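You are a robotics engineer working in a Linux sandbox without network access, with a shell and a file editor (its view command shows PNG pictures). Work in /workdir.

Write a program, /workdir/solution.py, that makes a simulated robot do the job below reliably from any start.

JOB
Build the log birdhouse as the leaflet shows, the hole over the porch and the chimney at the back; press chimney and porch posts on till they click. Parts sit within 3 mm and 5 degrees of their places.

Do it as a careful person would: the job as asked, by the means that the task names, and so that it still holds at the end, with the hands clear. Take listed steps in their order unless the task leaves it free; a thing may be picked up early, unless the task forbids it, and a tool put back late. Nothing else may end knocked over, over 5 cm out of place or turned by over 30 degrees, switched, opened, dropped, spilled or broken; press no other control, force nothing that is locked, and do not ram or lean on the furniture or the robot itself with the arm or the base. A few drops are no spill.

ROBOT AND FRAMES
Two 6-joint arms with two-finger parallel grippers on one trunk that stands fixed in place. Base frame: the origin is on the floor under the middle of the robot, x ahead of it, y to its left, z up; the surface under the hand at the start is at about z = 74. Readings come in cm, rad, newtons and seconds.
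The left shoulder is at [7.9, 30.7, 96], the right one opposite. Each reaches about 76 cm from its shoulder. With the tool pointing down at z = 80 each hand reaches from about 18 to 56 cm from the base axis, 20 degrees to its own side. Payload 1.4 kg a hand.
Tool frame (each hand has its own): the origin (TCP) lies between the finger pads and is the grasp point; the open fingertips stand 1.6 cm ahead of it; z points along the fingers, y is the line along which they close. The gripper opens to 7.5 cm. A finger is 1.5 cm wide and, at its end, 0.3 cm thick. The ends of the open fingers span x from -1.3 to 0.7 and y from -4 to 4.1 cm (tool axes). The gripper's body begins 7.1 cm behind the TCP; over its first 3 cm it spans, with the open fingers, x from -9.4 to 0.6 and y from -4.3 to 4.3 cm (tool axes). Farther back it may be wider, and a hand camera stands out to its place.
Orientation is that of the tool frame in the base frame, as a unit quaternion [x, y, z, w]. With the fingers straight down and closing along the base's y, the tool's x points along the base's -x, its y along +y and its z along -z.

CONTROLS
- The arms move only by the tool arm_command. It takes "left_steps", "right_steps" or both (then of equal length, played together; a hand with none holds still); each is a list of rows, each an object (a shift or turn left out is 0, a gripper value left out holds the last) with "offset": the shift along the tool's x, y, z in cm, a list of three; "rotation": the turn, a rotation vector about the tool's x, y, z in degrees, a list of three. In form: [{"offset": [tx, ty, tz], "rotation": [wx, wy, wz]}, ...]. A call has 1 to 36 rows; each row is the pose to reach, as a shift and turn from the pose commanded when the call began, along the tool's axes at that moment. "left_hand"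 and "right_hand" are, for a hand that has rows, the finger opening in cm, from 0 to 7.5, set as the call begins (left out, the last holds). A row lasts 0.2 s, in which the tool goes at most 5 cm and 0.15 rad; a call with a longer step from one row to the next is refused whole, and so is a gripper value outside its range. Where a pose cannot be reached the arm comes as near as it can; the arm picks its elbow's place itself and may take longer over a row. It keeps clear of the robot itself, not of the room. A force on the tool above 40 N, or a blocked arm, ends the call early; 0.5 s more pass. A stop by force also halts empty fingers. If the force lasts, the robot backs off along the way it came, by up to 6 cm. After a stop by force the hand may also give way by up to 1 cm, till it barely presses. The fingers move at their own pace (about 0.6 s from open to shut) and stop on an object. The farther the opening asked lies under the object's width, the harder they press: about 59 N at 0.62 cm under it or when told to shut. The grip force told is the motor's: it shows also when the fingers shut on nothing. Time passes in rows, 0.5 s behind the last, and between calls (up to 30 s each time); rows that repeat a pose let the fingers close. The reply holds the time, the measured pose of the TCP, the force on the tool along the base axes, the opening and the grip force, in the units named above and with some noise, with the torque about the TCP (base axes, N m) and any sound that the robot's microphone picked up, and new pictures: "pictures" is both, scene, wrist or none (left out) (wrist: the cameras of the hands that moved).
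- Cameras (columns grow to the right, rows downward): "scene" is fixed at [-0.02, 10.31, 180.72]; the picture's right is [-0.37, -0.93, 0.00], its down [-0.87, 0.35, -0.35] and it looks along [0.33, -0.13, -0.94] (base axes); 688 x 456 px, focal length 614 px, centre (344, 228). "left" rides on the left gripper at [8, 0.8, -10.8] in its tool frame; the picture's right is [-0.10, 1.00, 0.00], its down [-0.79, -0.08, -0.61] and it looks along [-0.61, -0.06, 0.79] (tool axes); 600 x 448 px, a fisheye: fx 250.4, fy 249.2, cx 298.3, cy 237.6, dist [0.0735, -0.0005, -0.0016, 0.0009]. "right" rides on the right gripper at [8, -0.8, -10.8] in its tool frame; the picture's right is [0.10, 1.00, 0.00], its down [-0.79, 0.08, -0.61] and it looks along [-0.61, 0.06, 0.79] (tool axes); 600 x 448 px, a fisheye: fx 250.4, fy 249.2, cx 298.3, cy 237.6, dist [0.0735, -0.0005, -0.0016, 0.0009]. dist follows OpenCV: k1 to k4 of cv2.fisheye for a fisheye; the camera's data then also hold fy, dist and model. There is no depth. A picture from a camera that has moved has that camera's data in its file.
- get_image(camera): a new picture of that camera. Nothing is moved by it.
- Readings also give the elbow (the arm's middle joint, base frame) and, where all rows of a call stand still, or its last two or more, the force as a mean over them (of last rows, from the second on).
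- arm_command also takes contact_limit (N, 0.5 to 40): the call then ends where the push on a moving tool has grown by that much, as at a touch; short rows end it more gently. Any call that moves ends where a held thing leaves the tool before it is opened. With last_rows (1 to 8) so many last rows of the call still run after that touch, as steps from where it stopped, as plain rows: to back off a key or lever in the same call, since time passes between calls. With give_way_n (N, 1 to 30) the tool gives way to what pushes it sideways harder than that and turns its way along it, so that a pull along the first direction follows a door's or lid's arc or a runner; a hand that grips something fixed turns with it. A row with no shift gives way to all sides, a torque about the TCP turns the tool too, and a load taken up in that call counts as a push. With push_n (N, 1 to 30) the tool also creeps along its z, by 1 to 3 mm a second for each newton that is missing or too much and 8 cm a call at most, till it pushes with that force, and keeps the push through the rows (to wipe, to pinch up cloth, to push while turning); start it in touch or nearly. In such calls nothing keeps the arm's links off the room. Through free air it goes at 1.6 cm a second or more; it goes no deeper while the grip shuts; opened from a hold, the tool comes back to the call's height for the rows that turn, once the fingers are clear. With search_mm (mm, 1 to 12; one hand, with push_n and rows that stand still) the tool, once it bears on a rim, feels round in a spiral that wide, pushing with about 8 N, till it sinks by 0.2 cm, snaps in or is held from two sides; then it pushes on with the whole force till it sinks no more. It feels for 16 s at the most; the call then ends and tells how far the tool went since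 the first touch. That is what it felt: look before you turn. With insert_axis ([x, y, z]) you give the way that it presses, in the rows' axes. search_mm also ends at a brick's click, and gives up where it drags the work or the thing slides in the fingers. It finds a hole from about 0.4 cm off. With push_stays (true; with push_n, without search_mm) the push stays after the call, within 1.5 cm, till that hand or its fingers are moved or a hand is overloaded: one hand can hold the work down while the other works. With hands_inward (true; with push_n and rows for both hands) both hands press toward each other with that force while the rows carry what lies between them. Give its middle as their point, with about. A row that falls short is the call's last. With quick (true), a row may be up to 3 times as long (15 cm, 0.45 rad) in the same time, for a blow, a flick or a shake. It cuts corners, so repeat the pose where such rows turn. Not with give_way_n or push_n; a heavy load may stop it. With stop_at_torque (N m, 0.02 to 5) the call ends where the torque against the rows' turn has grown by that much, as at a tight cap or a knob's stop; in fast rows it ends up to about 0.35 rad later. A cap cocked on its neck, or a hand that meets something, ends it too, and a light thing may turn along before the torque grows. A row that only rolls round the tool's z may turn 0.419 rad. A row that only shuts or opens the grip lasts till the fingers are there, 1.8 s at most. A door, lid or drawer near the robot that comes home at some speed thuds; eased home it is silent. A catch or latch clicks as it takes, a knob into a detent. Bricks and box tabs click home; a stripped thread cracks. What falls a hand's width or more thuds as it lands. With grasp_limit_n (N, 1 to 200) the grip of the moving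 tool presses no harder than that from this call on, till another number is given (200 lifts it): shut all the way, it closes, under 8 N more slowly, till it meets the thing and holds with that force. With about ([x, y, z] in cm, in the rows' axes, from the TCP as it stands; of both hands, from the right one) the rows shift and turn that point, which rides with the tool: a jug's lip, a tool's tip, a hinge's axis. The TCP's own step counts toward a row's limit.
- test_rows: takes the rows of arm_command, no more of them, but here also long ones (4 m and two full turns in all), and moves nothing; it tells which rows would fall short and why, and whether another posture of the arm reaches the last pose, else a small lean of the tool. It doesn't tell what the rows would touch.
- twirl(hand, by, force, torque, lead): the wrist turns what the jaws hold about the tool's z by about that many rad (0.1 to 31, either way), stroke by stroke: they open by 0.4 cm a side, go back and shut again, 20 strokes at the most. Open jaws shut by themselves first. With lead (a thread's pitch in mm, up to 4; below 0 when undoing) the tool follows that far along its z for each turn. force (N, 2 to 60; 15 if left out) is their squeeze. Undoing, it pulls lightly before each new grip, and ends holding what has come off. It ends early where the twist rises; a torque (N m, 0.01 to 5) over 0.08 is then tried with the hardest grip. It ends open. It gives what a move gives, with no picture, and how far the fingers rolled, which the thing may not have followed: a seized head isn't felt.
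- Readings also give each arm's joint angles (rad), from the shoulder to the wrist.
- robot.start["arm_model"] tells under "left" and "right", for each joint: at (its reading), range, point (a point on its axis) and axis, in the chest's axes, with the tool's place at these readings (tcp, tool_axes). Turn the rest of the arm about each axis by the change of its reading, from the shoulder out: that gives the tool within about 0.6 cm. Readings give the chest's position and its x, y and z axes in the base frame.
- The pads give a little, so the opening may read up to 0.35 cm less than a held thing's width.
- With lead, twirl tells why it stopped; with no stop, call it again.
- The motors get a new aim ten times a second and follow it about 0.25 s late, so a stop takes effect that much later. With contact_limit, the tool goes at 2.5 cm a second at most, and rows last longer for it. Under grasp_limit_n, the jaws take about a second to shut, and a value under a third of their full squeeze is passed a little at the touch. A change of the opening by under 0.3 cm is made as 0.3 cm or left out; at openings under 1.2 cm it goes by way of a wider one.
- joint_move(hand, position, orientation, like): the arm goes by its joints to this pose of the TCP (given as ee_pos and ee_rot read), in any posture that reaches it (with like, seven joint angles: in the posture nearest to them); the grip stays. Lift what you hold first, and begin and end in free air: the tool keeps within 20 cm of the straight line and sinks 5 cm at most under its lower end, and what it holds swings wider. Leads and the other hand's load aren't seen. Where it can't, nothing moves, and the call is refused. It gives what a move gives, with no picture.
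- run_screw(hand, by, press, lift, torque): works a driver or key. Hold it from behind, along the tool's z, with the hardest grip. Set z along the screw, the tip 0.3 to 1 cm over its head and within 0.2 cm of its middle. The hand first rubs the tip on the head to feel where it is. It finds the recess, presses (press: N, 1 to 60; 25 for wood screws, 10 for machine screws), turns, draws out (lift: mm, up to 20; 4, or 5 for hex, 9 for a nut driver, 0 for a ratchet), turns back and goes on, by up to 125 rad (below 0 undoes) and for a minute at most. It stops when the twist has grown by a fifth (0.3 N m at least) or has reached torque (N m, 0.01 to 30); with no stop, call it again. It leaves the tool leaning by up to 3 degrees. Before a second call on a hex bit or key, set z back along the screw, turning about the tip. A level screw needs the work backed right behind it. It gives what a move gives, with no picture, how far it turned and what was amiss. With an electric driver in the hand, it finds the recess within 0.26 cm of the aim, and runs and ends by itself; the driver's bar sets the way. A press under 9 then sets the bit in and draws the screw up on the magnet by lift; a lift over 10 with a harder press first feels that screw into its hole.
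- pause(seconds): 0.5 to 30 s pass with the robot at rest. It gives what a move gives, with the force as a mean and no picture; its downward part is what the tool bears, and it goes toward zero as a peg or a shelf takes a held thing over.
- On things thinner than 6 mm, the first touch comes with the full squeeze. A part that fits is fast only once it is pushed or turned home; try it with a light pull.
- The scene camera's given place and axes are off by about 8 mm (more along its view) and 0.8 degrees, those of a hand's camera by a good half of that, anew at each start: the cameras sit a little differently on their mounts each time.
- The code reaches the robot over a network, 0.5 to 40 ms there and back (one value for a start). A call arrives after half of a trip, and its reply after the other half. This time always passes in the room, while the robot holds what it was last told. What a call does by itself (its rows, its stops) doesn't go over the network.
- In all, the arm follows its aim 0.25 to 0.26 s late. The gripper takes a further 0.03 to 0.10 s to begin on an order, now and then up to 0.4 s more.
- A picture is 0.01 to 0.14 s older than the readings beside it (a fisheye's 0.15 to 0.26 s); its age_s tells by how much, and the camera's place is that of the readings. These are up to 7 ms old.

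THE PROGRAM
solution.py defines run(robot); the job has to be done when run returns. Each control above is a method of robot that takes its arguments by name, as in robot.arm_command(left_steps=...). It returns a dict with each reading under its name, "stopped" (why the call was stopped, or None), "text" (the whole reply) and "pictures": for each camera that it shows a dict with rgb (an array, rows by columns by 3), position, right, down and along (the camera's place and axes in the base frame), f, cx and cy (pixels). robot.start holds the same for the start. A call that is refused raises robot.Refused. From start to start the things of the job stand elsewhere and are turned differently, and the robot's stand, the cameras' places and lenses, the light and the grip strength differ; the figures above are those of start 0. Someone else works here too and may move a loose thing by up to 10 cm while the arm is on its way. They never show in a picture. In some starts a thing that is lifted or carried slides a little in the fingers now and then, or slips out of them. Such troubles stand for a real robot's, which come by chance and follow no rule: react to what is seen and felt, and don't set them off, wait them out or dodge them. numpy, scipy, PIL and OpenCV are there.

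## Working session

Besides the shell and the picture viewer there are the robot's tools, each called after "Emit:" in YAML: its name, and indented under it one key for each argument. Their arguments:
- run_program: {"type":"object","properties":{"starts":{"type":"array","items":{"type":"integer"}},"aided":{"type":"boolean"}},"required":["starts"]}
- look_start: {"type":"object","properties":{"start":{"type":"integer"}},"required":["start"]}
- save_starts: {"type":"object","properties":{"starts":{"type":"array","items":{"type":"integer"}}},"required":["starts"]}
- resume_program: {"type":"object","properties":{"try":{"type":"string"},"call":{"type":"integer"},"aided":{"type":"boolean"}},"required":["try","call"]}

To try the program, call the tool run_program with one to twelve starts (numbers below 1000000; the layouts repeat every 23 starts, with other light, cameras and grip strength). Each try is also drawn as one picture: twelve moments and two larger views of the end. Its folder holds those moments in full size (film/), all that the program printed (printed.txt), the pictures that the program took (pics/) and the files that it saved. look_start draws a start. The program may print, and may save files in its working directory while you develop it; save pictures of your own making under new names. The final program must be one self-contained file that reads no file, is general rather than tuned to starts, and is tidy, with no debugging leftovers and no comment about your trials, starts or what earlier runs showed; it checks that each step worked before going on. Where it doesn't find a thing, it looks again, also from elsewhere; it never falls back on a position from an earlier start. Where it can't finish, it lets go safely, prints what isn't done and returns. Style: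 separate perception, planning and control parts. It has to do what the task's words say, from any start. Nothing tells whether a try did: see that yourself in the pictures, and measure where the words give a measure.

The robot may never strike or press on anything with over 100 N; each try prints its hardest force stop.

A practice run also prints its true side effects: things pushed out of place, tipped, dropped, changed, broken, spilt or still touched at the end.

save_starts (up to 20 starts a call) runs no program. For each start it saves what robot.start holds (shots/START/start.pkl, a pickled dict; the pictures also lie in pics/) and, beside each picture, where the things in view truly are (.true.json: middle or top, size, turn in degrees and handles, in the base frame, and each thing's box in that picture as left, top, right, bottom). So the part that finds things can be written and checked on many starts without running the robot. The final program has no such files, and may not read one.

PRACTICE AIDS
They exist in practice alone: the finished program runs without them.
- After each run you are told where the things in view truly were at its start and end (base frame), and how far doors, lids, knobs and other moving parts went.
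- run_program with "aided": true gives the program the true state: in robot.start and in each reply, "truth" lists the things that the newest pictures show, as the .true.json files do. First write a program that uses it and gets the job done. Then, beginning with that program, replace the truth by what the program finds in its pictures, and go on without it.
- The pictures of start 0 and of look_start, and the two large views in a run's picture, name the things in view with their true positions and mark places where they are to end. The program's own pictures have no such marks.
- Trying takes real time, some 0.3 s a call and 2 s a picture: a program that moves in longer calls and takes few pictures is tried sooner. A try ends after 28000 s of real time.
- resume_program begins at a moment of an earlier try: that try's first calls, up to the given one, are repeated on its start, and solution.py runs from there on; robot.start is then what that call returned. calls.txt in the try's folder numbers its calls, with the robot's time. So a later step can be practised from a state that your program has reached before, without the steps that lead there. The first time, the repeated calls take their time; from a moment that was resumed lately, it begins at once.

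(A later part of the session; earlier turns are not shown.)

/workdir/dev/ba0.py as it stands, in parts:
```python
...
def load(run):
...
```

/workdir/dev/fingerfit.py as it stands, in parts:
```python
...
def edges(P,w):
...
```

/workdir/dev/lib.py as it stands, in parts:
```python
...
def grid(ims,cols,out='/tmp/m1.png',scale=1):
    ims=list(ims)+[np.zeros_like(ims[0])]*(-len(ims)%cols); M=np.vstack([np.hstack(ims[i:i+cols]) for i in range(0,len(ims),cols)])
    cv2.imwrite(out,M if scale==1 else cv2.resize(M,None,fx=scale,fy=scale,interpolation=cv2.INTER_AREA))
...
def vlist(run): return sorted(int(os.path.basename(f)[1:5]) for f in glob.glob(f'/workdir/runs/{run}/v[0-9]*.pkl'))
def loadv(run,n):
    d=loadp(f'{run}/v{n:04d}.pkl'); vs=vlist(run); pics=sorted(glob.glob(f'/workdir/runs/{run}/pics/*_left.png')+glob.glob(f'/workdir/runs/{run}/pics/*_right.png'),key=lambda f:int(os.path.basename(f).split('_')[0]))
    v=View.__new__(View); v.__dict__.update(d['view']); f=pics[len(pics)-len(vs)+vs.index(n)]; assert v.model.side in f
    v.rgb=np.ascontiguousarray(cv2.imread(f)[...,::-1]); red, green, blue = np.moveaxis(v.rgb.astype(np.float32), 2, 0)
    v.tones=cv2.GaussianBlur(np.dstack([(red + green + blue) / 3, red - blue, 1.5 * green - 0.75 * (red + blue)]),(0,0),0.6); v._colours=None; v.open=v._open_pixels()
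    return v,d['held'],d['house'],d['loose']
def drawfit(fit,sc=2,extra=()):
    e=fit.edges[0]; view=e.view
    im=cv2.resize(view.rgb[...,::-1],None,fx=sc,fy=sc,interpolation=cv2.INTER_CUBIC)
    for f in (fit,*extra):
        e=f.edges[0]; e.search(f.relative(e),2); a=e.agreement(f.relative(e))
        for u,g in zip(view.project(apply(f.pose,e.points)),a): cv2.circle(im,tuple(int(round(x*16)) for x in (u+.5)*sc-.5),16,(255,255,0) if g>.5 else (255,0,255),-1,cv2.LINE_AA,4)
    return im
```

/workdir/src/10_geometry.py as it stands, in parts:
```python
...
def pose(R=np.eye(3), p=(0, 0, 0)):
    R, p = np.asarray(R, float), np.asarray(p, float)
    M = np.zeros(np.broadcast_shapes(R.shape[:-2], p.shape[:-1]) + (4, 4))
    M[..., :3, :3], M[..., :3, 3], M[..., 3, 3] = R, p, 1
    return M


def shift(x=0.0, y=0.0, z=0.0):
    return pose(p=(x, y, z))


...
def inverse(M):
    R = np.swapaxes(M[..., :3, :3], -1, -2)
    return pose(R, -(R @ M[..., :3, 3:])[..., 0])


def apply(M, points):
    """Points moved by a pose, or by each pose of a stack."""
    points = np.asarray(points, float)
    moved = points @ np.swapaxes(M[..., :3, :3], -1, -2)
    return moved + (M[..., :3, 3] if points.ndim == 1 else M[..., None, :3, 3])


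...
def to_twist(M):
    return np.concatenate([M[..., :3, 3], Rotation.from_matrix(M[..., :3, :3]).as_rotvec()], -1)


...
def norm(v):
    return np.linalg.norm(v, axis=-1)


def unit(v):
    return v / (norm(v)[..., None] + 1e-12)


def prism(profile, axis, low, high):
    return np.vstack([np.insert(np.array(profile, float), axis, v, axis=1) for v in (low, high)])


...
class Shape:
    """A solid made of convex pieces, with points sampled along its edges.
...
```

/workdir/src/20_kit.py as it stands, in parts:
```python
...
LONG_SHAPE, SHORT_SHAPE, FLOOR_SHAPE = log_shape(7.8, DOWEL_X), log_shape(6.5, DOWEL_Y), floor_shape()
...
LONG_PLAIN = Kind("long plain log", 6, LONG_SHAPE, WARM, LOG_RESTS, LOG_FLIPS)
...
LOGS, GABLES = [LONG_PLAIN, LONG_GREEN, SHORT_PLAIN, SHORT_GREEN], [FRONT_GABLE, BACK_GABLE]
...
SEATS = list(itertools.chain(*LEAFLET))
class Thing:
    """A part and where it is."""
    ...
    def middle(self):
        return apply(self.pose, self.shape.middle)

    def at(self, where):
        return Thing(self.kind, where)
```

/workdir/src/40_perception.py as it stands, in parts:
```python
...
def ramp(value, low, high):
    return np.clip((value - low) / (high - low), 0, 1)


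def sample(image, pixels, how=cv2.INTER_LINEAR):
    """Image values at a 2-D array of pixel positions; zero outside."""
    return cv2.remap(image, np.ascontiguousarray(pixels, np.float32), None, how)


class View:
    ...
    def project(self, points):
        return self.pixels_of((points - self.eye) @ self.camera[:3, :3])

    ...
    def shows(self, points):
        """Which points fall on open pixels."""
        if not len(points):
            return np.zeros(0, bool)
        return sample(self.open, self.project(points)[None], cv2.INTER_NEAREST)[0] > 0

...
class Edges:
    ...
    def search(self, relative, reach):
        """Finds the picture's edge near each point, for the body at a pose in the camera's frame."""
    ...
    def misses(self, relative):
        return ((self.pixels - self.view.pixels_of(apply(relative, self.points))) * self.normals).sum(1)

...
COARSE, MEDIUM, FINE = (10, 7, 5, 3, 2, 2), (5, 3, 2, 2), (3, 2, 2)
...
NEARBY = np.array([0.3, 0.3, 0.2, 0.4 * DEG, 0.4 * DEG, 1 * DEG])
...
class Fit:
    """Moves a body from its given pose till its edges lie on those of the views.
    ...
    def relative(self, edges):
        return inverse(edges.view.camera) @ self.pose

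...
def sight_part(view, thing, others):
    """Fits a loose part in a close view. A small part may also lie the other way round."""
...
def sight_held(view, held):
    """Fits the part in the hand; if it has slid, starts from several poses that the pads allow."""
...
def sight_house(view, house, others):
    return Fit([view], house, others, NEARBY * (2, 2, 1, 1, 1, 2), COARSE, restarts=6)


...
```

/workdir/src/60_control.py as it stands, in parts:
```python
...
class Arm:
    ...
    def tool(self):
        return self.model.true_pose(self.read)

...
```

View /tmp/m1.png

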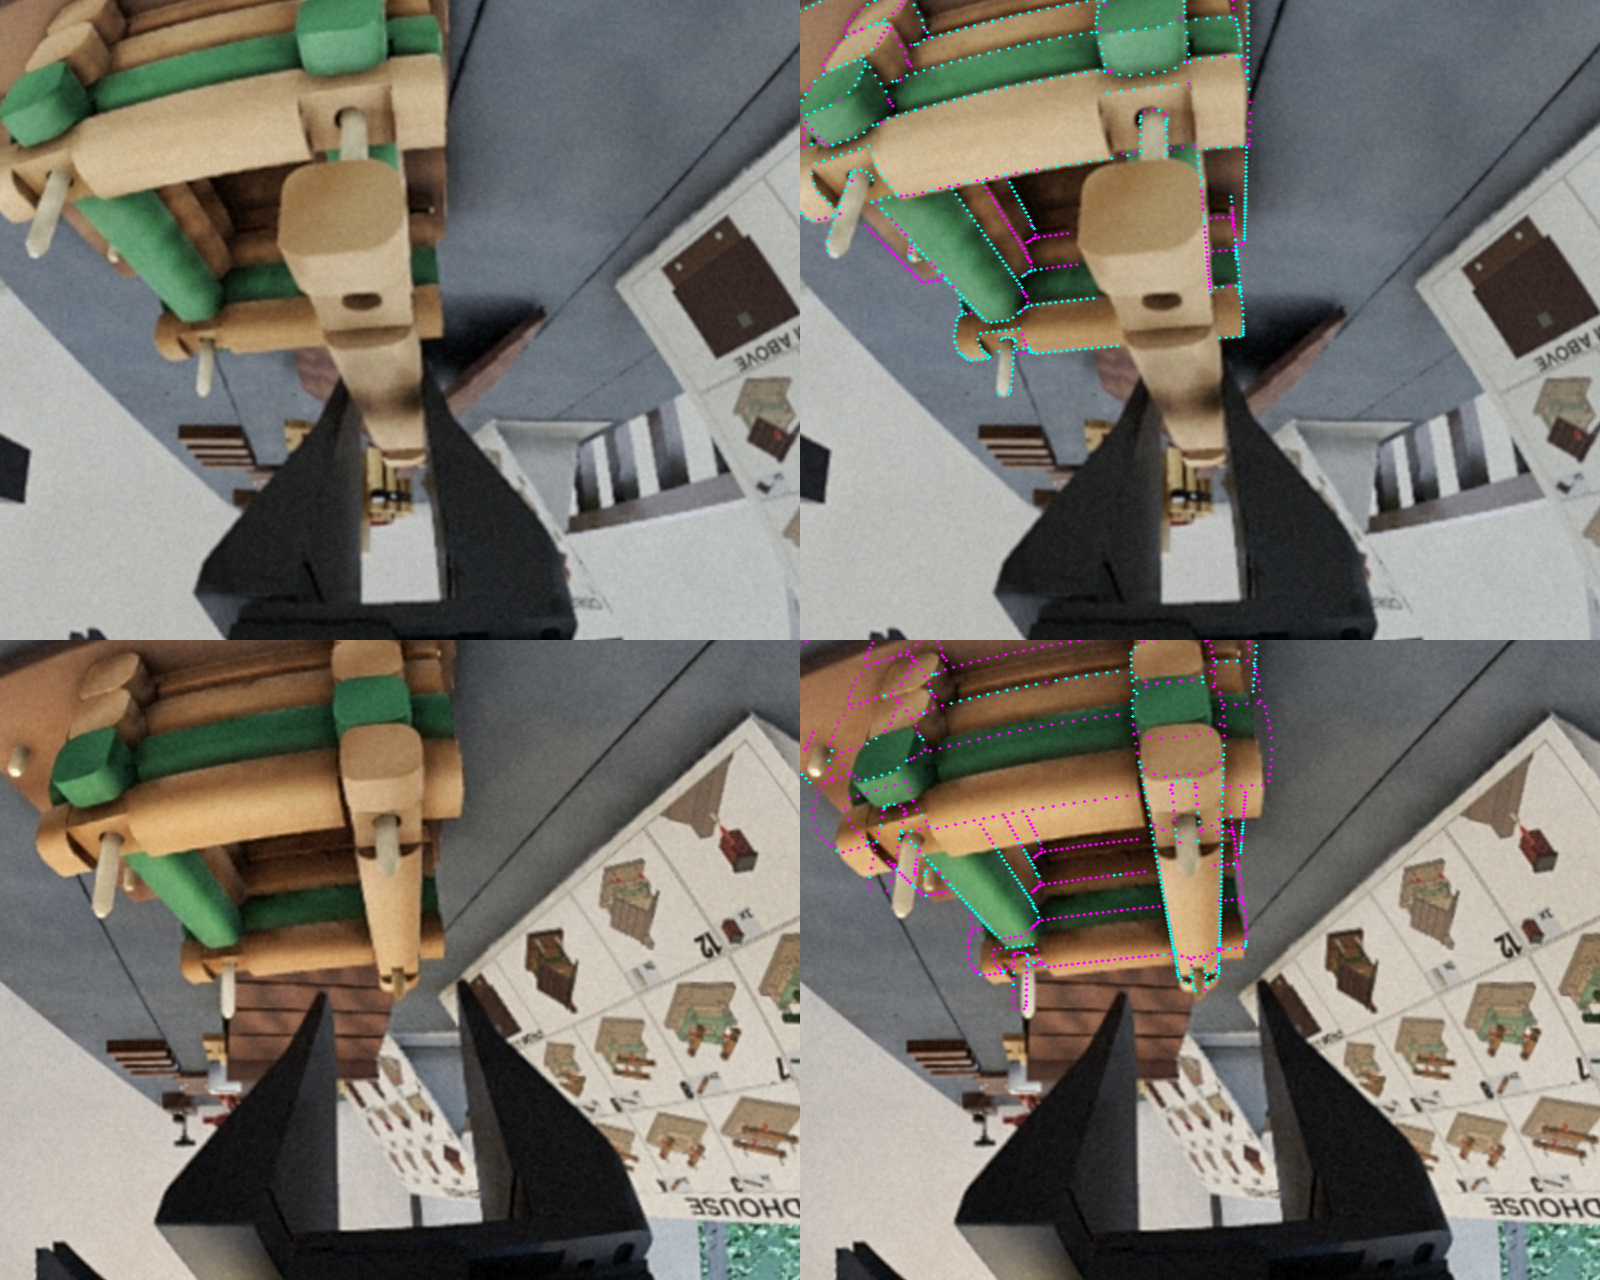

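```bash
cd /workdir; sed -n '/STEP 12/,/TROUBLE/p' runs/018_start2/log.txt; sed -n '/STEP 12/,/TROUBLE/p' runs/018_start1/log.txt; sed -n '/STEP 4/,/STEP 5/p' runs/018_start1/log.txt | tail -42;  cat runs/018_start1/printed.txt | tail -30
```

```text
[495 748s] STEP 12
[495 748s]  pick long plain log left [50.8  5.2] pitch 40 w2.0/3.2 c0.5
[499 758s]    cmd left 20 {'left_hand': 3.2} w 3.2 F [-0.9, 0.8, 0.1]  
[500 758s]    look left [47.84  5.3  79.52]
[500 758s]    part long plain log sup 0.84/172 [-0.04 -0.01 -0.01 -0.01  0.1  -0.05] 0.0s
[501 759s]      glide miss [-0.11  0.11  0.09  0.13  0.33 -0.21] F [0.8, -0.1, 1.2]
[502 760s]      glide miss [ 0.06  0.   -0.21  0.12 -0.15  0.15] F [0.2, 0.5, 0.2]
[503 762s]      glide miss [ 0.02  0.04  0.08 -0.21 -0.18  0.03] F [0.3, -0.5, 0.0]
[504 763s]    cmd left 2 {'left_hand': 0.0} w 1.87 F [-0.3, 0.5, -0.5]  
[505 765s]      glide miss [ 0.08 -0.01 -0.11 -0.09 -0.13  0.07] F [1.4, -0.9, -0.1]
[505 765s]  insert 12 left [50.  -6.2] pitch 40 w2.0/3.7 c0.2
[508 771s]      glide miss [-0.05 -0.04 -0.07  0.26  0.29  0.15] F [0.0, 0.7, 0.1]
[509 771s]    look left [49.01 -3.53 87.64]
[509 771s]    held sup 0.72/87 [ 0.07 -0.11  0.09  0.18 -0.04 -0.51] 0.0s
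[509 771s]    house sup 0.71/904 [-0.12  0.2   0.12  0.06 -0.24  0.15] 0.1s
[511 773s]      settle 2 [ 0.07 -0.03  0.09 -0.14 -0.18  0.06]
[512 773s]    look left [49.05 -3.27 87.55]
[512 773s]    held sup 0.72/81 [ 0.    0.01 -0.04  0.12  0.23  0.1 ] 0.0s
[512 773s]    house sup 0.71/900 [ 0.22 -0.01  0.29 -0.07 -0.5   0.09] 0.1s
[518 778s]      settle 6 [ 0.04 -0.05  0.09  0.06 -0.02 -0.19]
[519 780s]      glide miss [ 0.12 -0.07  0.32 -0.21 -0.14 -0.15] F [-0.7, 0.4, 1.7]
[520 782s]      glide miss [ 0.61 -1.01  1.67 -3.23 -1.83 -0.91] F [-1.9, 3.6, 7.7]
[521 783s]    cmd left 2 {'left_hand': 3.7} w 3.67 F [-0.3, 0.7, 0.2]  
[522 785s]      glide miss [-0.01 -0.11  0.01 -0.21 -0.09 -0.  ] F [0.0, 0.1, -0.8]
[523 785s]    look left [49.15 -3.35 88.83]
[523 785s]    house sup 0.33/1014 [-0.02  0.24  0.15 -0.54  0.11 -2.35] 0.1s
[523 785s] TROUBLE HouseMoved the house does not look as expected
[450 608s] STEP 12
[450 608s]  pick long plain log left [56.4 11.7] pitch 35 w2.0/3.7 c0.1
[454 618s]    cmd left 20 {'left_hand': 3.7} w 3.68 F [-0.3, 0.7, 0.5]  
[455 618s]    look left [55.48 11.77 79.66]
[455 618s]    part long plain log sup 0.84/180 [-0.16 -0.01  0.07  0.13  0.14 -0.15] 0.0s
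[456 619s]      glide miss [-0.11  0.05  0.19 -0.21  0.    0.07] F [-0.5, 0.1, 0.2]
[457 621s]      glide miss [ 0.14 -0.06 -0.1   0.01 -0.04  0.13] F [-2.6, 0.6, 0.6]
[458 622s]      glide miss [ 0.08  0.04  0.11  0.   -0.05  0.13] F [-0.6, -0.1, 0.1]
[459 623s]    cmd left 2 {'left_hand': 0.0} w 1.86 F [0.1, -0.2, 1.8]  
[460 625s]      glide miss [-0.06 -0.04 -0.28  0.22  0.22 -0.16] F [0.4, 0.9, -1.0]
[460 625s]  insert 12 left [50.8 -2.2] pitch 35 w2.0/3.7 c0.3
[463 631s]      glide miss [-0.12  0.1   0.22 -0.19  0.13  0.2 ] F [-0.4, 0.0, -0.1]
[464 631s]    look left [50.44 -1.34 87.97]
[464 631s]    held sup 0.68/105 [ 0.03 -0.08 -0.1   0.09  0.08 -0.01] 0.5s
[464 631s]    house sup 0.66/863 [-0.54 -0.35 -0.12  0.23  0.27 -0.46] 0.1s
[467 635s]      settle 3 [-0.04  0.   -0.16 -0.01  0.15  0.06]
[468 635s]    look left [50.26 -1.88 86.88]
[468 635s]    held sup 0.70/101 [-0.04 -0.04  0.13 -0.09 -0.2  -0.16] 0.0s
[468 635s]    house sup 0.58/937 [-0.09 -0.39 -0.29  0.45  0.12  0.19] 0.1s
[470 637s]      settle 2 [ 0.04  0.   -0.06 -0.03 -0.19  0.12]
[471 637s]    look left [50.3  -2.14 86.52]
[471 637s]    held sup 0.77/105 [-0.07  0.02  0.08  0.02 -0.12  0.17] 0.0s
[471 637s]    house sup 0.45/975 [-0.17 -0.76 -0.72  0.88  0.11 -0.33] 0.2s
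[471 637s] TROUBLE HouseMoved the house does not look as expected
[222 330s]    held sup 0.56/113 [ 0.33 -0.05 -0.35  0.21  1.63  0.43] 0.4s
[222 330s]    house sup 0.77/741 [-0.05 -0.05  0.17  0.2  -0.51 -0.06] 0.1s
[226 334s]      settle 4 [-0.02  0.02  0.   -0.07  0.14 -0.15]
[227 334s]    look left [50.35 -2.01 87.39]
[227 334s]    held sup 0.60/101 [-0.31 -0.04  0.3  -0.25 -2.02 -0.7 ] 0.4s
[227 334s]    house sup 0.73/719 [-0.01  0.08  0.14  0.23 -0.45  0.14] 0.1s
[229 337s]      settle 2 [-0.   -0.03 -0.04  0.1  -0.17 -0.05]
[230 337s]    look left [50.29 -1.55 87.02]
[230 337s]    held sup 0.59/115 [ 0.19 -0.   -0.04  0.18  1.17  0.45] 0.4s
[230 337s]    house sup 0.75/744 [-0.05 -0.01  0.13  0.29 -0.42 -0.16] 0.1s
[232 339s]      settle 2 [-0.03 -0.03 -0.04 -0.1   0.1   0.17]
[233 341s]      glide miss [ 0.04 -0.08  0.59 -0.32 -0.18  0.16] F [0.5, -0.2, 7.5]
[234 343s]      glide miss [ 0.09 -0.04  0.14 -0.17  0.02  0.19] F [0.4, 0.7, -0.4]
[235 343s]    look left [50.39 -1.78 87.65]
[235 343s]    held sup 0.59/116 [ 0.06 -0.01 -0.17  0.05  1.04  0.31] 0.4s
[235 343s]    house sup 0.76/706 [ 0.1   0.08  0.21  0.2  -0.41 -0.03] 0.1s
[241 348s]      settle 6 [ 0.01 -0.08  0.04  0.13  0.04 -0.13]
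[242 348s]    look left [50.45 -1.86 87.52]
[242 348s]    held sup 0.59/115 [-0.05  0.02  0.11 -0.06 -0.22 -0.18] 0.4s
[242 348s]    house sup 0.77/697 [-0.07 -0.05  0.18  0.31 -0.35 -0.09] 0.1s
[246 352s]      settle 4 [ 0.01 -0.01  0.08  0.12 -0.    0.06]
[247 354s]      glide miss [ 0.05  0.08  0.58 -0.11 -0.28  0.04] F [-0.4, 0.3, 7.0]
[248 355s]      glide miss [-0.13 -0.06 -0.07 -0.01 -0.22 -0.06] F [0.1, 0.3, -1.4]
[249 355s]    look left [50.21 -1.83 87.44]
[249 355s]    held sup 0.64/115 [-0.09 -0.04  0.1  -0.12  0.23 -0.28] 0.4s
[249 355s]    house sup 0.75/728 [-0.04 -0.08  0.23  0.18 -0.42 -0.13] 0.1s
[252 358s]      settle 3 [ 0.01  0.05 -0.02  0.08  0.03 -0.17]
[253 358s]    look left [50.31 -1.66 87.59]
[253 358s]    held sup 0.69/114 [-0.07  0.    0.11 -0.11 -0.18  0.1 ] 0.4s
[253 358s]    house sup 0.75/761 [ 0.16  0.21  0.21  0.23 -0.42  0.39] 0.1s
[254 360s]      settle 1 [-0.03 -0.02 -0.06  0.09  0.03 -0.29]
[255 360s]    look left [50.39 -1.37 87.19]
[255 360s]    held sup 0.72/115 [ 0.01 -0.03 -0.01 -0.09  0.01  0.01] 0.0s
[255 360s]    house sup 0.74/775 [ 0.01  0.    0.19  0.29 -0.41  0.04] 0.1s
[256 361s]      settle 1 [-0.03 -0.01  0.02 -0.02  0.02 -0.32]
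[257 363s]      glide miss [-0.05 -0.03  0.17 -0.09 -0.07 -0.3 ] F [-1.2, -0.6, 0.2]
[258 366s]      glide miss [-0.15  0.01  0.12 -0.1  -0.09 -0.3 ] F [0.0, 0.3, 0.1]
[259 367s]    cmd left 2 {'left_hand': 3.7} w 3.68 F [-1.4, 1.3, 0.4]  
[260 370s]      glide miss [ 0.05 -0.01 -0.03 -0.1  -0.2  -0.17] F [-0.3, 0.2, -0.5]
[261 370s]    look left [50.51 -1.36 88.8 ]
[261 370s]    house sup 0.79/903 [-0.04 -0.01  0.23  0.25 -0.07 -0.16] 0.1s
[261 370s] STEP 5
^^^^^^^^^^^^^^^^^^^^^^^^^^^^^
  File "solution.py", line 2232, in g
    r = f(self, *a, **k)
  File "solution.py", line 2157, in insert
    tool, before = self.take_aim(arm, place), tool
                   ~~~~~~~~~~~~~^^^^^^^^^^^^
  File "solution.py", line 2146, in take_aim
    return self.locate_house(view, [arm.held.at(held.pose)]) @ place @ inverse(arm.held.pose)
           ~~~~~~~~~~~~~~~~~^^^^^^^^^^^^^^^^^^^^^^^^^^^^^^^^
  File "solution.py", line 2018, in locate_house
    raise HouseMoved("the house does not look as expected")
<run_path>.HouseMoved: the house does not look as expected

todo 8 calls 471 cpu 61
```

```bash
cd /workdir; cat > /tmp/t.py <<'EOF'
from lib import *
ims=[]; run='018_start1'
h0=loadv(run,464)[2]
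for n in vlist(run)[-3:]:
    v,held,house,loose=loadv(run,n); o=loose+([held.at(v.tool@held.pose)] if held else [])
    f=Fit([v],h0,o,reaches=()) if 0 else None
    class F: pass
    f0=Fit([v],h0,o,NEARBY*1e-3,(2,))
    f=sight_house(v,h0,o); print(n,f0.support,f.support,f.pose[:3,3]-h0[0].pose[:3,3])
    ims+=[drawfit(f0)[0:500,150:850],drawfit(f)[0:500,150:850]]
grid(ims,2)
EOF
./py /tmp/t.py
```

```text
464 0.3021154099280665 0.6656042025314102 [-0.54 -0.35 -0.12]
468 0.269395284058117 0.6593390427639999 [-0.51 -0.37 -0.06]
471 0.23277891942666568 0.6384141653923971 [-0.47 -0.4  -0.07]
```

View /tmp/m1.png

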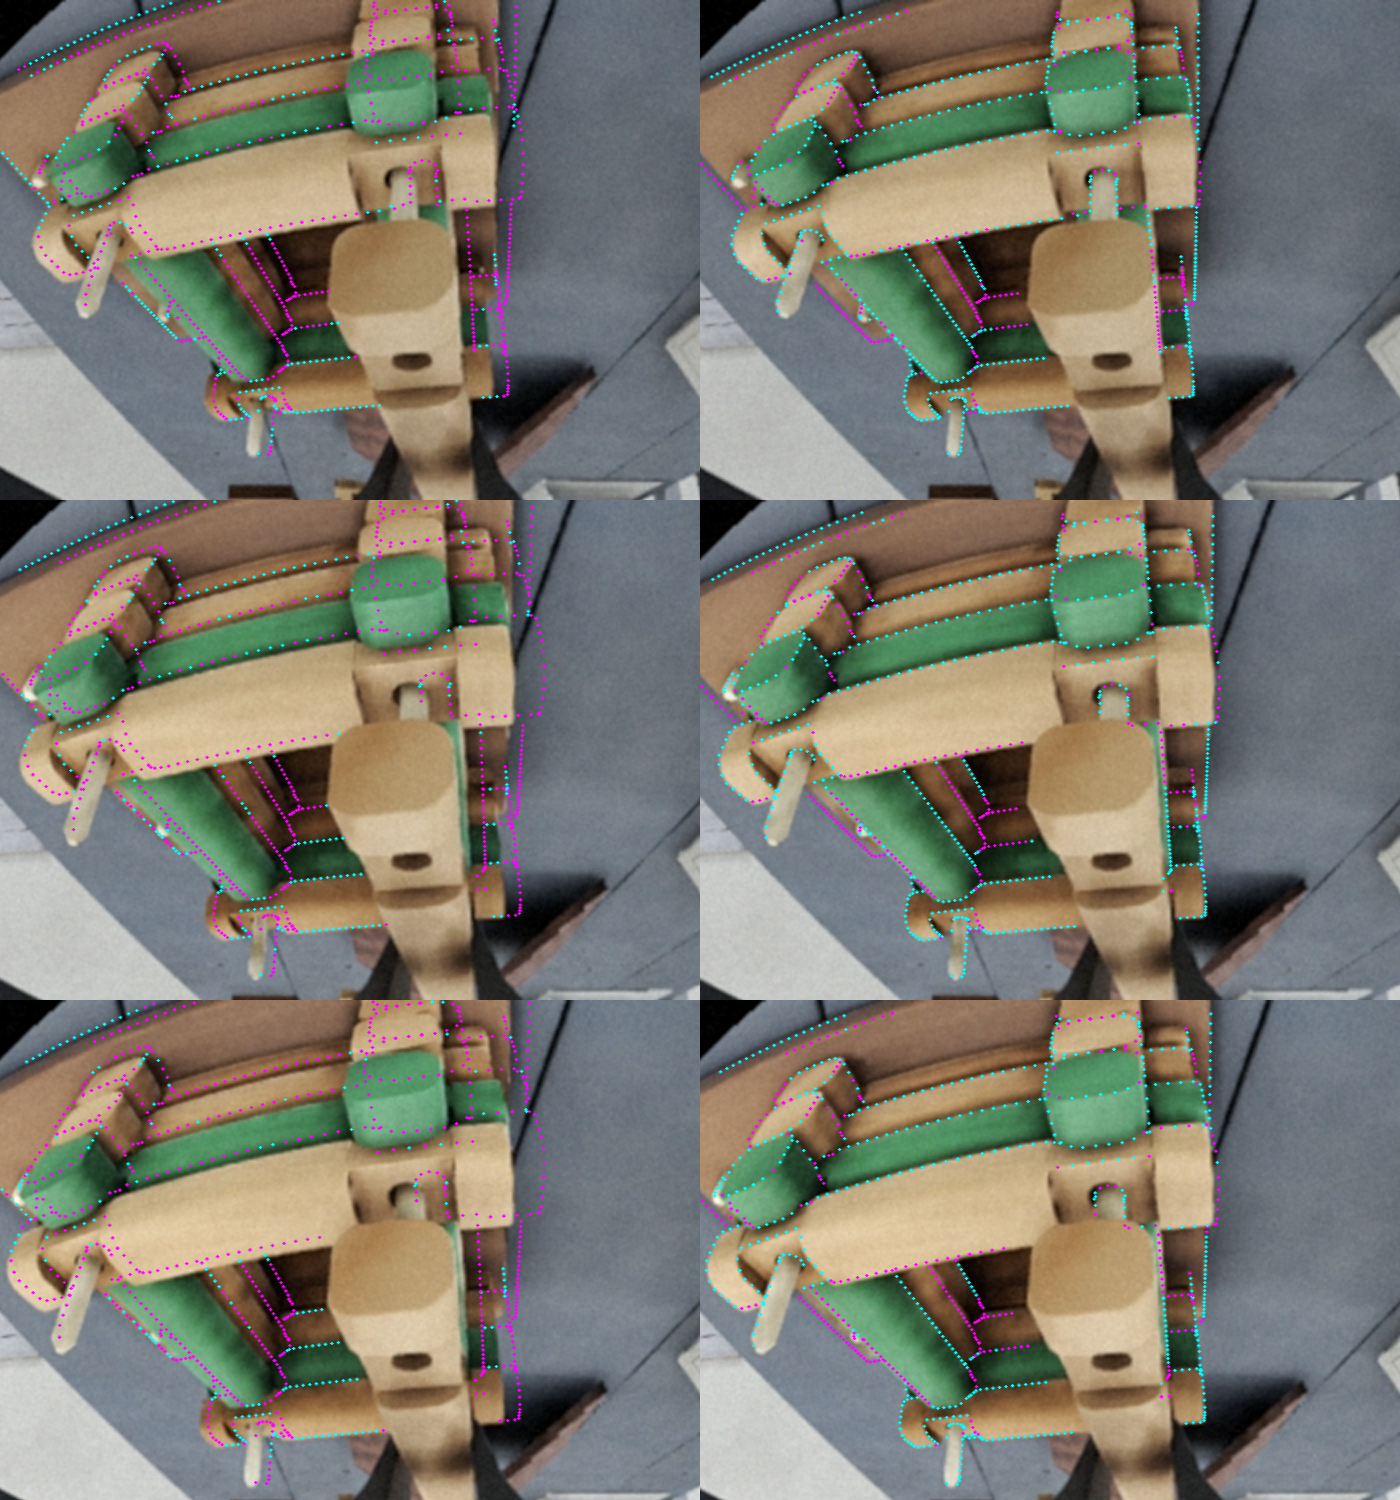

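```bash
cd /workdir; cat > /tmp/t.py <<'EOF'
from lib import *
ims=[]
def plane(v,M,half=1.4,n=420):
    g=(np.arange(n)+.5)/n*2*half-half; P=np.stack([0*g[None]+0*g[:,None],g[None]+0*g[:,None],-g[:,None]+0*g[None]],-1)
    im=sample(np.ascontiguousarray(v.rgb[...,::-1]),v.project(apply(M,P.reshape(-1,3)).reshape(n,n,3)),cv2.INTER_CUBIC)
    prof=np.array([(1,.58),(.55,1),(-.55,1),(-1,.58),(-1,-.58),(-.55,-1),(.55,-1),(1,-.58)])
    for u in prof: cv2.circle(im,tuple(((u*(1,-1)+half)/2/half*n).astype(int)),2,(255,0,255),-1)
    return im
for run in('018_start1','018_start2'):
  k=0
  for n in vlist(run):
    v,held,house,loose=loadv(run,n)
    if held is None or held.kind not in LOGS: continue
    f=sight_held(v,held)
    if f.support<.7: continue
    ends=[f.pose@shift(s*held.shape.high[X]) for s in(1,-1)]; e=min(ends,key=lambda e:norm(e[:3,3]-v.eye))
    c=abs(unit(v.eye-e[:3,3])@e[:3,0])
    if c>.6 and k<6: ims.append(plane(v,e)); k+=1; print(run,n,f.support,c)
grid(ims,4)
EOF
./py /tmp/t.py
```

```text
018_start1 255 0.7173873063794317 0.6549870468171606
018_start1 301 0.7799991987864898 0.6202826348294477
018_start1 303 0.7946419110534416 0.6205659835788703
018_start1 468 0.7012813563514546 0.7314118783291316
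018_start1 471 0.7674710829834037 0.7299766130546793
018_start2 509 0.7197764231953288 0.8678599395915476
018_start2 512 0.7227576377850244 0.8704667942205359
```

View /tmp/m1.png

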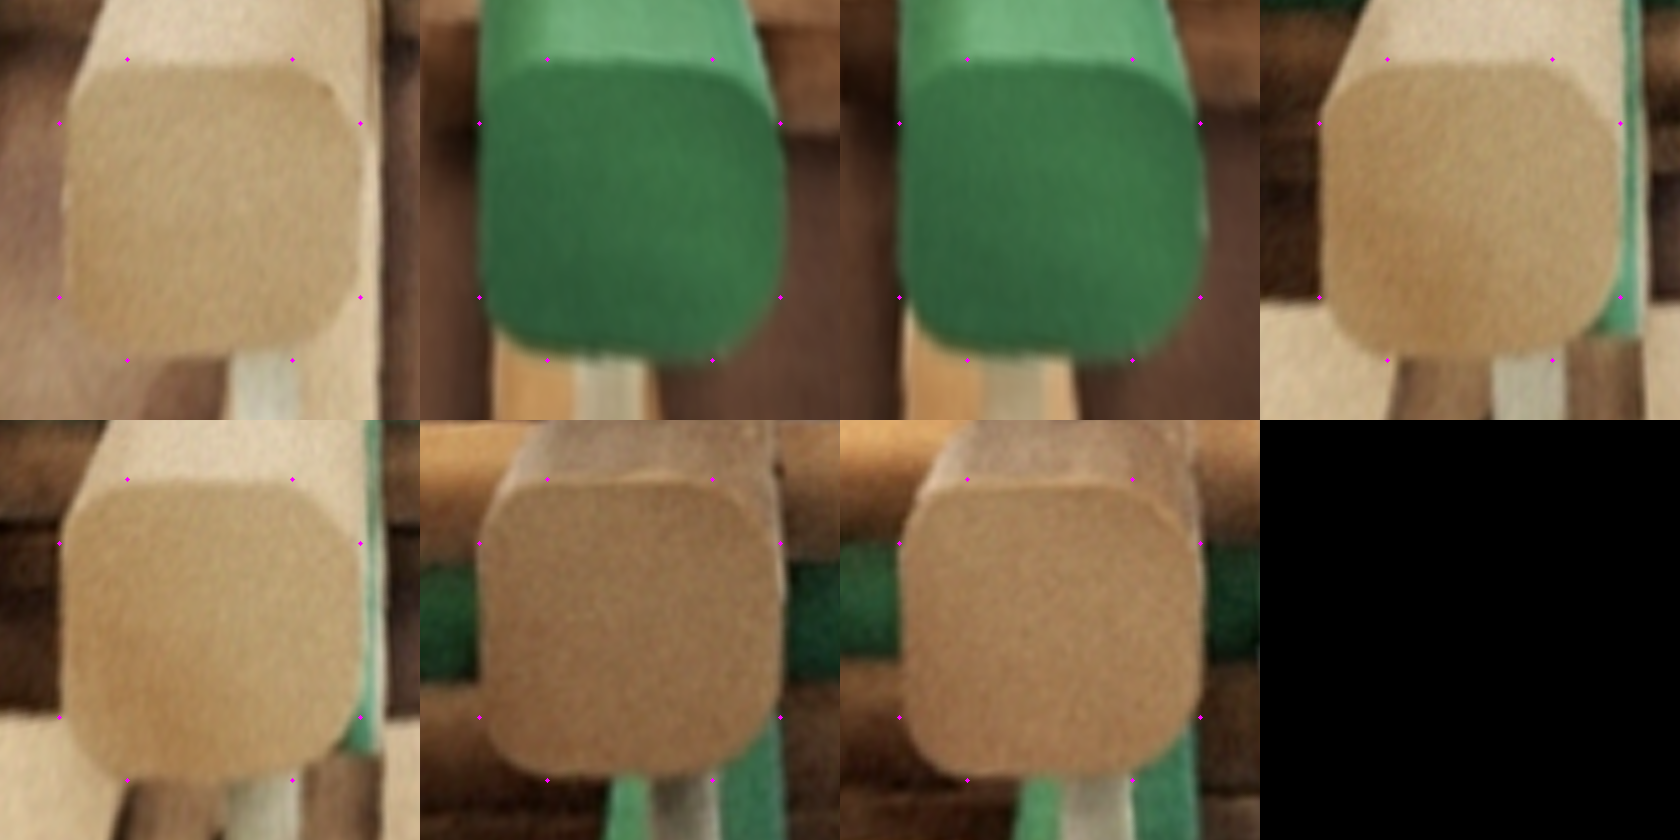

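```bash
cd /workdir; cat > /tmp/t.py <<'EOF'
from lib import *
# per-log offsets relative to the floor, from post-release views
for run in('018_start1','018_start2'):
  rows={}
  for n in vlist(run):
    v,held,house,loose=loadv(run,n)
    if len(house)<2: continue
    o=loose+([held.at(v.tool@held.pose)] if held else [])
    f=Fit([v],house,o,NEARBY*(2,2,1,1,1,2),COARSE,restarts=10)
    if f.support<.68: continue
    H=[t.at(f.pose@inverse(house[0].pose)@t.pose) for t in house]
    ff=Fit([v],H[:1],H[1:]+o,NEARBY,FINE)
    if ff.count<150 or ff.support<.65: continue
    for i,t in enumerate(H[1:]):
        g=Fit([v],[t],[x for x in H if x is not t]+o,np.array([.1,.1,.1,.001,.001,.001]),FINE)
        if g.count>60 and g.support>.7: rows.setdefault(i,[]).append((inverse(ff.pose)@g.pose)[:3,3]-SEATS[i].pose[:3,3])
  for i,r in sorted(rows.items()): print(run,i,len(r),np.median(r,0),np.std(r,0))
EOF
./py /tmp/t.py; grep -n "log" runs/018_start1/printed.txt | head; python3 -c "
import json;d=json.load(open('/workdir/shots/0/pics/'+[f for f in __import__('os').listdir('/workdir/shots/0/pics') if 'scene.true' in f][0]));
for t in (d if isinstance(d,list) else d.get('things',d))[:18]: print(t)"
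```

```text
018_start1 0 14 [-0.04  0.08  0.08] [0.02 0.03 0.06]
018_start1 1 18 [ 0.06 -0.08  0.07] [0.02 0.04 0.02]
018_start1 2 17 [ 0.04 -0.    0.09] [0.02 0.01 0.04]
018_start1 3 15 [ 0.07 -0.08  0.08] [0.02 0.01 0.03]
018_start1 4 10 [-0.03  0.01  0.09] [0.01 0.02 0.04]
018_start1 5 9 [0.07 0.02 0.07] [0.01 0.04 0.01]
018_start1 6 2 [ 0.02 -0.    0.07] [0.07 0.05 0.04]
018_start1 7 10 [0.07 0.03 0.07] [0.04 0.02 0.04]
018_start1 8 8 [ 0.07 -0.01  0.09] [0.03 0.03 0.05]
018_start1 9 6 [ 0.05 -0.03  0.04] [0.04 0.06 0.05]
018_start1 10 1 [0.07 0.04 0.15] [0. 0. 0.]
018_start2 0 8 [0.01 0.03 0.07] [0.05 0.05 0.04]
018_start2 1 13 [ 0.04 -0.1   0.06] [0.02 0.03 0.03]
018_start2 2 10 [-0.02  0.02  0.06] [0.03 0.05 0.03]
018_start2 3 5 [ 0.11 -0.08  0.08] [0.02 0.03 0.05]
018_start2 4 4 [ 0.   -0.05  0.08] [0.03 0.03 0.03]
018_start2 5 12 [ 0.07 -0.03  0.09] [0.03 0.04 0.02]
018_start2 6 11 [ 0.05 -0.02  0.08] [0.04 0.05 0.04]
018_start2 7 10 [-0.03 -0.06  0.08] [0.03 0.02 0.05]
018_start2 8 9 [-0.08 -0.03  0.05] [0.03 0.04 0.06]
018_start2 9 9 [-0.03 -0.04  0.08] [0.03 0.06 0.03]
018_start2 10 4 [0.05 0.03 0.09] [0.02 0.03 0.06]
018_start2 11 3 [-0.02 -0.07  0.08] [0.01 0.01 0.03]
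{'name': 'birdhouse floor', 'centre': [41.3, -11.7, 79.4], 'size': [17.0, 19.2, 10.8], 'yaw': -179.0, 'tilt': 0, 'foot_top_z': [74.0, 84.8], 'box': [316, 127, 445, 249]}
{'name': 'long plain log', 'centre': [27.5, 1.8, 75.0], 'size': [15.6, 2.0, 2.0], 'yaw': 7.0, 'tilt': 0, 'foot_top_z': [74.0, 76.0], 'box': [315, 242, 366, 323]}
{'name': 'long plain log', 'centre': [46.9, 6.0, 75.0], 'size': [15.6, 2.0, 2.0], 'yaw': -5.0, 'tilt': 0, 'foot_top_z': [74.0, 76.0], 'box': [266, 158, 297, 237]}
{'name': 'short plain log', 'centre': [24.7, -11.3, 75.0], 'size': [13.0, 2.0, 2.0], 'yaw': -136.0, 'tilt': 0, 'foot_top_z': [74.0, 76.0], 'box': [378, 250, 450, 289]}
{'name': 'short plain log', 'centre': [31.8, -26.4, 75.0], 'size': [13.0, 2.0, 2.0], 'yaw': -9.0, 'tilt': 0, 'foot_top_z': [74.0, 76.0], 'box': [458, 172, 489, 240]}
{'name': 'long plain log', 'centre': [28.5, 8.9, 75.0], 'size': [15.6, 2.0, 2.0], 'yaw': 5.0, 'tilt': 0, 'foot_top_z': [74.0, 76.0], 'box': [278, 250, 325, 333]}
{'name': 'long plain log', 'centre': [47.1, 10.5, 75.0], 'size': [15.6, 2.0, 2.0], 'yaw': -1.0, 'tilt': 0, 'foot_top_z': [74.0, 76.0], 'box': [241, 166, 277, 244]}
{'name': 'short green log', 'centre': [27.2, -32.1, 75.0], 'size': [13.0, 2.0, 2.0], 'yaw': 7.0, 'tilt': 0, 'foot_top_z': [74.0, 76.0], 'box': [488, 185, 537, 249]}
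{'name': 'short green log', 'centre': [33.6, -45.7, 75.0], 'size': [13.0, 2.0, 2.0], 'yaw': -5.0, 'tilt': 0, 'foot_top_z': [74.0, 76.0], 'box': [549, 144, 581, 195]}
{'name': 'long green log', 'centre': [29.4, 14.7, 75.0], 'size': [15.6, 2.0, 2.0], 'yaw': 6.0, 'tilt': 0, 'foot_top_z': [74.0, 76.0], 'box': [245, 258, 292, 340]}
{'name': 'long green log', 'centre': [47.0, 20.0, 75.0], 'size': [15.6, 2.0, 2.0], 'yaw': -6.0, 'tilt': 0, 'foot_top_z': [74.0, 76.0], 'box': [196, 183, 224, 263]}
{'name': 'short plain log', 'centre': [30.2, -37.2, 75.0], 'size': [13.0, 2.0, 2.0], 'yaw': 0.0, 'tilt': 0, 'foot_top_z': [74.0, 76.0], 'box': [508, 161, 550, 226]}
{'name': 'short plain log', 'centre': [29.7, -40.7, 75.0], 'size': [13.0, 2.0, 2.0], 'yaw': 1.0, 'tilt': 0, 'foot_top_z': [74.0, 76.0], 'box': [526, 157, 570, 222]}
{'name': 'long plain log', 'centre': [28.0, 20.5, 75.0], 'size': [15.6, 2.0, 2.0], 'yaw': -3.0, 'tilt': 0, 'foot_top_z': [74.0, 76.0], 'box': [223, 274, 258, 362]}
{'name': 'long plain log', 'centre': [47.5, 14.7, 75.0], 'size': [15.6, 2.0, 2.0], 'yaw': -1.0, 'tilt': 0, 'foot_top_z': [74.0, 76.0], 'box': [219, 171, 255, 250]}
{'name': 'gable with a hole', 'centre': [26.7, 25.4, 77.7], 'size': [15.6, 1.6, 7.3], 'yaw': 7.0, 'tilt': 0, 'foot_top_z': [74.0, 81.3], 'box': [194, 295, 239, 378]}
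```

```bash
cd /workdir; cat > /tmp/t.py <<'EOF'
from lib import *
data=[]
for run in('018_start1','018_start2'):
  last=None
  for n in vlist(run):
    v,held,house,loose=loadv(run,n)
    if held is not None and held.kind in LOGS:
        f=sight_held(v,held)
        if f.support>.66: data.append((v,held.kind.shape is LONG_SHAPE,f.pose,[]))
    elif held is None and loose:
        t=min(loose,key=lambda t:norm(t.middle-v.tool[:3,3]))
        if t.kind in LOGS and norm(t.middle-v.tool[:3,3])<7:
            o=[x for x in loose if x is not t and norm(x.middle-t.middle)<15]; f=sight_part(v,t,o)
            if f.support>.75: data.append((v,t.kind.shape is LONG_SHAPE,f.pose,o))
print(len(data)); pickle.dump([d[2] for d in data],open('/tmp/poses.pkl','wb'))
P=dict(w=1.0,a=.46,b=.83,c=.81,d=.48,h=.98,notch=1.1,waist=.45,L=7.8,S=6.5,r=.36)
def shp(P,long):
    hl,hole=(P['L'],5.5) if long else (P['S'],4.2)
    body=[(s*u,t*v) for s in(1,-1) for t in(1,-1) for u,v in((P['w'],P['a']),(P['b'],P['c']),(P['d'],P['h']))]
    waist=[(s*P['w'],t*P['waist']) for s in(1,-1) for t in(1,-1)]; N=P['notch']
    pieces=[prism(body,X,N-hole,hole-N)]
    for e in(1,-1): pieces+=[prism(waist,X,e*(hole-N),e*(hole+N)),prism(body,X,e*(hole+N),e*hl)]
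    return Shape(pieces,[((e*hole,0,up*P['waist']),(0,0,up),P['r']) for e in(1,-1) for up in(1,-1)],step=.2)
def score(P,upd=False):
    S={l:shp(P,l) for l in(0,1)}; tot=[]
    for i,(v,l,M,o) in enumerate(data):
        t=Thing(LONG_PLAIN,M); t.shape=S[l]; f=Fit([v],[t],o,NEARBY,(3,2)); e=f.edges[0]; m=e.misses(f.relative(e))
        tot.append((ramp(e.strength,4,12)*np.exp(-.5*(m/.7)**2)).mean())
        if upd: data[i]=(v,l,f.pose,o)
    return np.mean(tot)
best=score(P,1); print(best)
for step in(.04,.025,.015,.01):
    for k in P:
        for sg in(1,-1):
            ok=False
            while True:
                Q=dict(P); Q[k]+=sg*step; s=score(Q)
                if s>best: best,P,ok=s,Q,True
                else: break
            if ok: break
    best=score(P,1); print(round(best,4),{k:round(x,3) for k,x in P.items()},flush=True)
EOF
./py /tmp/t.py
```

```text
80
0.7422210476099799
0.7733 {'w': 1.0, 'a': 0.62, 'b': 0.87, 'c': 0.81, 'd': 0.48, 'h': 0.98, 'notch': 1.1, 'waist': 0.49, 'L': 7.76, 'S': 6.5, 'r': 0.4}
0.7871 {'w': 1.0, 'a': 0.595, 'b': 0.92, 'c': 0.81, 'd': 0.455, 'h': 0.98, 'notch': 1.1, 'waist': 0.465, 'L': 7.785, 'S': 6.5, 'r': 0.375}
0.7959 {'w': 0.985, 'a': 0.61, 'b': 0.92, 'c': 0.81, 'd': 0.455, 'h': 0.965, 'notch': 1.1, 'waist': 0.465, 'L': 7.77, 'S': 6.485, 'r': 0.375}
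0.7976 {'w': 0.985, 'a': 0.6, 'b': 0.92, 'c': 0.81, 'd': 0.455, 'h': 0.975, 'notch': 1.1, 'waist': 0.465, 'L': 7.77, 'S': 6.475, 'r': 0.385}
```

```bash
cd /workdir; cat > /tmp/t.py <<'EOF'
from lib import *
data=[]
for run in('018_start1','018_start2'):
  for n in vlist(run):
    v,held,house,loose=loadv(run,n)
    if held is not None and held.kind in LOGS:
        f=sight_held(v,held)
        if f.support>.66: data.append((v,held.at(f.pose),[]))
    else:
        for t in loose:
          if t.kind in LOGS and norm(t.middle-v.eye)<20 and v.shows(t.middle[None])[0]:
            o=[x for x in loose+house if x is not t and norm(x.middle-t.middle)<20]; f=sight_part(v,t,o)
            if f.support>.78: data.append((v,t.at(f.pose),o))
print(len(data))
R=[];E=[]
for v,t,o in data:
    f=Fit([v],[t],o,NEARBY,(3,2)); e=f.edges[0]; rel=f.relative(e); e.search(rel,3); m=e.misses(rel)
    sl=np.stack([m-e.misses(rel@pose(p=1e-3*a)) for a in np.eye(3)],1)*1e3
    hole=5.5 if t.shape is LONG_SHAPE else 4.2
    for p,tg,s,mm,st in zip(e.points,e.tangents,sl,m,e.strength):
        if st<12: continue
        n=unit(s); d=mm/norm(s)
        if abs(tg[0])>.99 and abs(p[2])>.5:
            if n@p<0: n,d=-n,-d
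            R.append((np.degrees(np.arctan2(abs(n[2]),abs(n[1]))),n@p+d,abs(p[0])>hole,norm(s)))
        elif abs(tg[0])<.01:
            E.append((abs(p[0])-hole,abs(p[1]),abs(p[2]),d*np.sign(n[0]*p[0]),abs(n[0]),norm(s),d*np.sign(n[1]*p[1]+n[2]*p[2])))
R=np.array(R);E=np.array(E)
for end in(0,1):
  for a in range(0,90,10):
    k=(R[:,0]>=a)&(R[:,0]<a+10)&(R[:,2]==end)
    if k.sum()>5:
        th=np.radians(R[k,0]); print(end,a,k.sum(),'h %.3f'%np.median(R[k,1]),'implied r %.2f'%np.median((np.cos(th)+np.sin(th)-R[k,1])/(np.cos(th)+np.sin(th)-1+1e-3)),'minus r.6 %.3f'%np.median(R[k,1]-.4*(np.cos(th)+np.sin(th))-.6))
for name,k0 in(('end',E[:,0]>2),('notch out',abs(E[:,0]-1.1)<.05),('notch in',abs(E[:,0]+1.1)<.05)):
  for part,k1 in(('top',E[:,2]>.99),('side',E[:,1]>.99),('corner',(E[:,1]<.99)&(E[:,2]<.99)&(E[:,2]>.5)),('waist',abs(E[:,2]-.45)<.001)):
    for lo,hi in((0,.4),(.4,.75),(.75,1)):
      k=k0&k1&(E[:,4]>=lo)&(E[:,4]<hi)
      if k.sum()>10: print(name,part,lo,k.sum(),'axial %.3f radial %.3f'%(np.median(E[k,3]),np.median(E[k,6])))
EOF
./py /tmp/t.py
```

```text
101
0 0 1766 h 1.033 implied r 0.34 minus r.6 0.017
0 10 592 h 1.111 implied r 0.43 minus r.6 0.032
0 20 326 h 1.148 implied r 0.52 minus r.6 0.023
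0 30 290 h 1.160 implied r 0.58 minus r.6 0.006
0 40 182 h 1.161 implied r 0.61 minus r.6 -0.004
0 50 17 h 1.138 implied r 0.66 minus r.6 -0.023
1 0 652 h 1.021 implied r 0.44 minus r.6 0.009
1 10 350 h 1.097 implied r 0.48 minus r.6 0.023
1 20 126 h 1.152 implied r 0.50 minus r.6 0.029
1 30 75 h 1.156 implied r 0.59 minus r.6 0.002
1 40 48 h 1.149 implied r 0.64 minus r.6 -0.016
end top 0 133 axial -0.010 radial -0.011
end top 0.4 303 axial -0.018 radial -0.020
end top 0.75 515 axial -0.004 radial -0.002
end side 0 417 axial 0.000 radial 0.000
end side 0.4 108 axial -0.015 radial -0.014
end side 0.75 65 axial -0.025 radial -0.023
end corner 0 223 axial 0.011 radial 0.016
end corner 0.4 200 axial -0.006 radial 0.005
end corner 0.75 360 axial -0.001 radial 0.007
notch out top 0 70 axial -0.010 radial -0.011
notch out top 0.4 313 axial -0.023 radial -0.021
notch out top 0.75 258 axial 0.018 radial -0.018
notch out corner 0 131 axial -0.003 radial 0.012
notch out corner 0.4 190 axial -0.013 radial 0.024
notch out corner 0.75 90 axial -0.008 radial 0.008
notch in top 0 70 axial 0.029 radial 0.029
notch in top 0.4 380 axial 0.021 radial 0.003
notch in top 0.75 219 axial 0.016 radial -0.017
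notch in corner 0 162 axial 0.063 radial 0.066
notch in corner 0.4 301 axial 0.002 radial 0.011
notch in corner 0.75 96 axial -0.005 radial 0.012
```

```bash
cd /workdir; cat > /tmp/t.py <<'EOF'
from lib import *
ims=[]; run='018_start1'
for n in (222,227,230,242,255,378):
    v,held,house,loose=loadv(run,n)
    f=sight_held(v,held); print(n,f.support,to_twist(inverse(v.tool)@f.pose))
    ims+=[cv2.resize(v.rgb[...,::-1],None,fx=3,fy=3,interpolation=cv2.INTER_CUBIC)[200:900,760:1110],drawfit(f,3)[200:900,760:1110]]
grid(ims,6,scale=.85)
EOF
./py /tmp/t.py
```

```text
222 0.5571058356652933 [ 0.28 -0.05  0.89  0.01 -2.59 -0.  ]
227 0.6017970948702183 [-0.06 -0.09  1.19 -0.01 -2.62 -0.  ]
230 0.5901816161547958 [ 0.16 -0.09  1.16  0.01 -2.6  -0.  ]
242 0.5861523319530357 [ 0.19 -0.08  1.1   0.01 -2.59 -0.  ]
255 0.7173873063794317 [ 0.05 -0.13  1.3   0.   -2.59  0.01]
378 0.6304394139976708 [ 0.06 -0.02  0.86  0.   -2.77 -0.  ]
```

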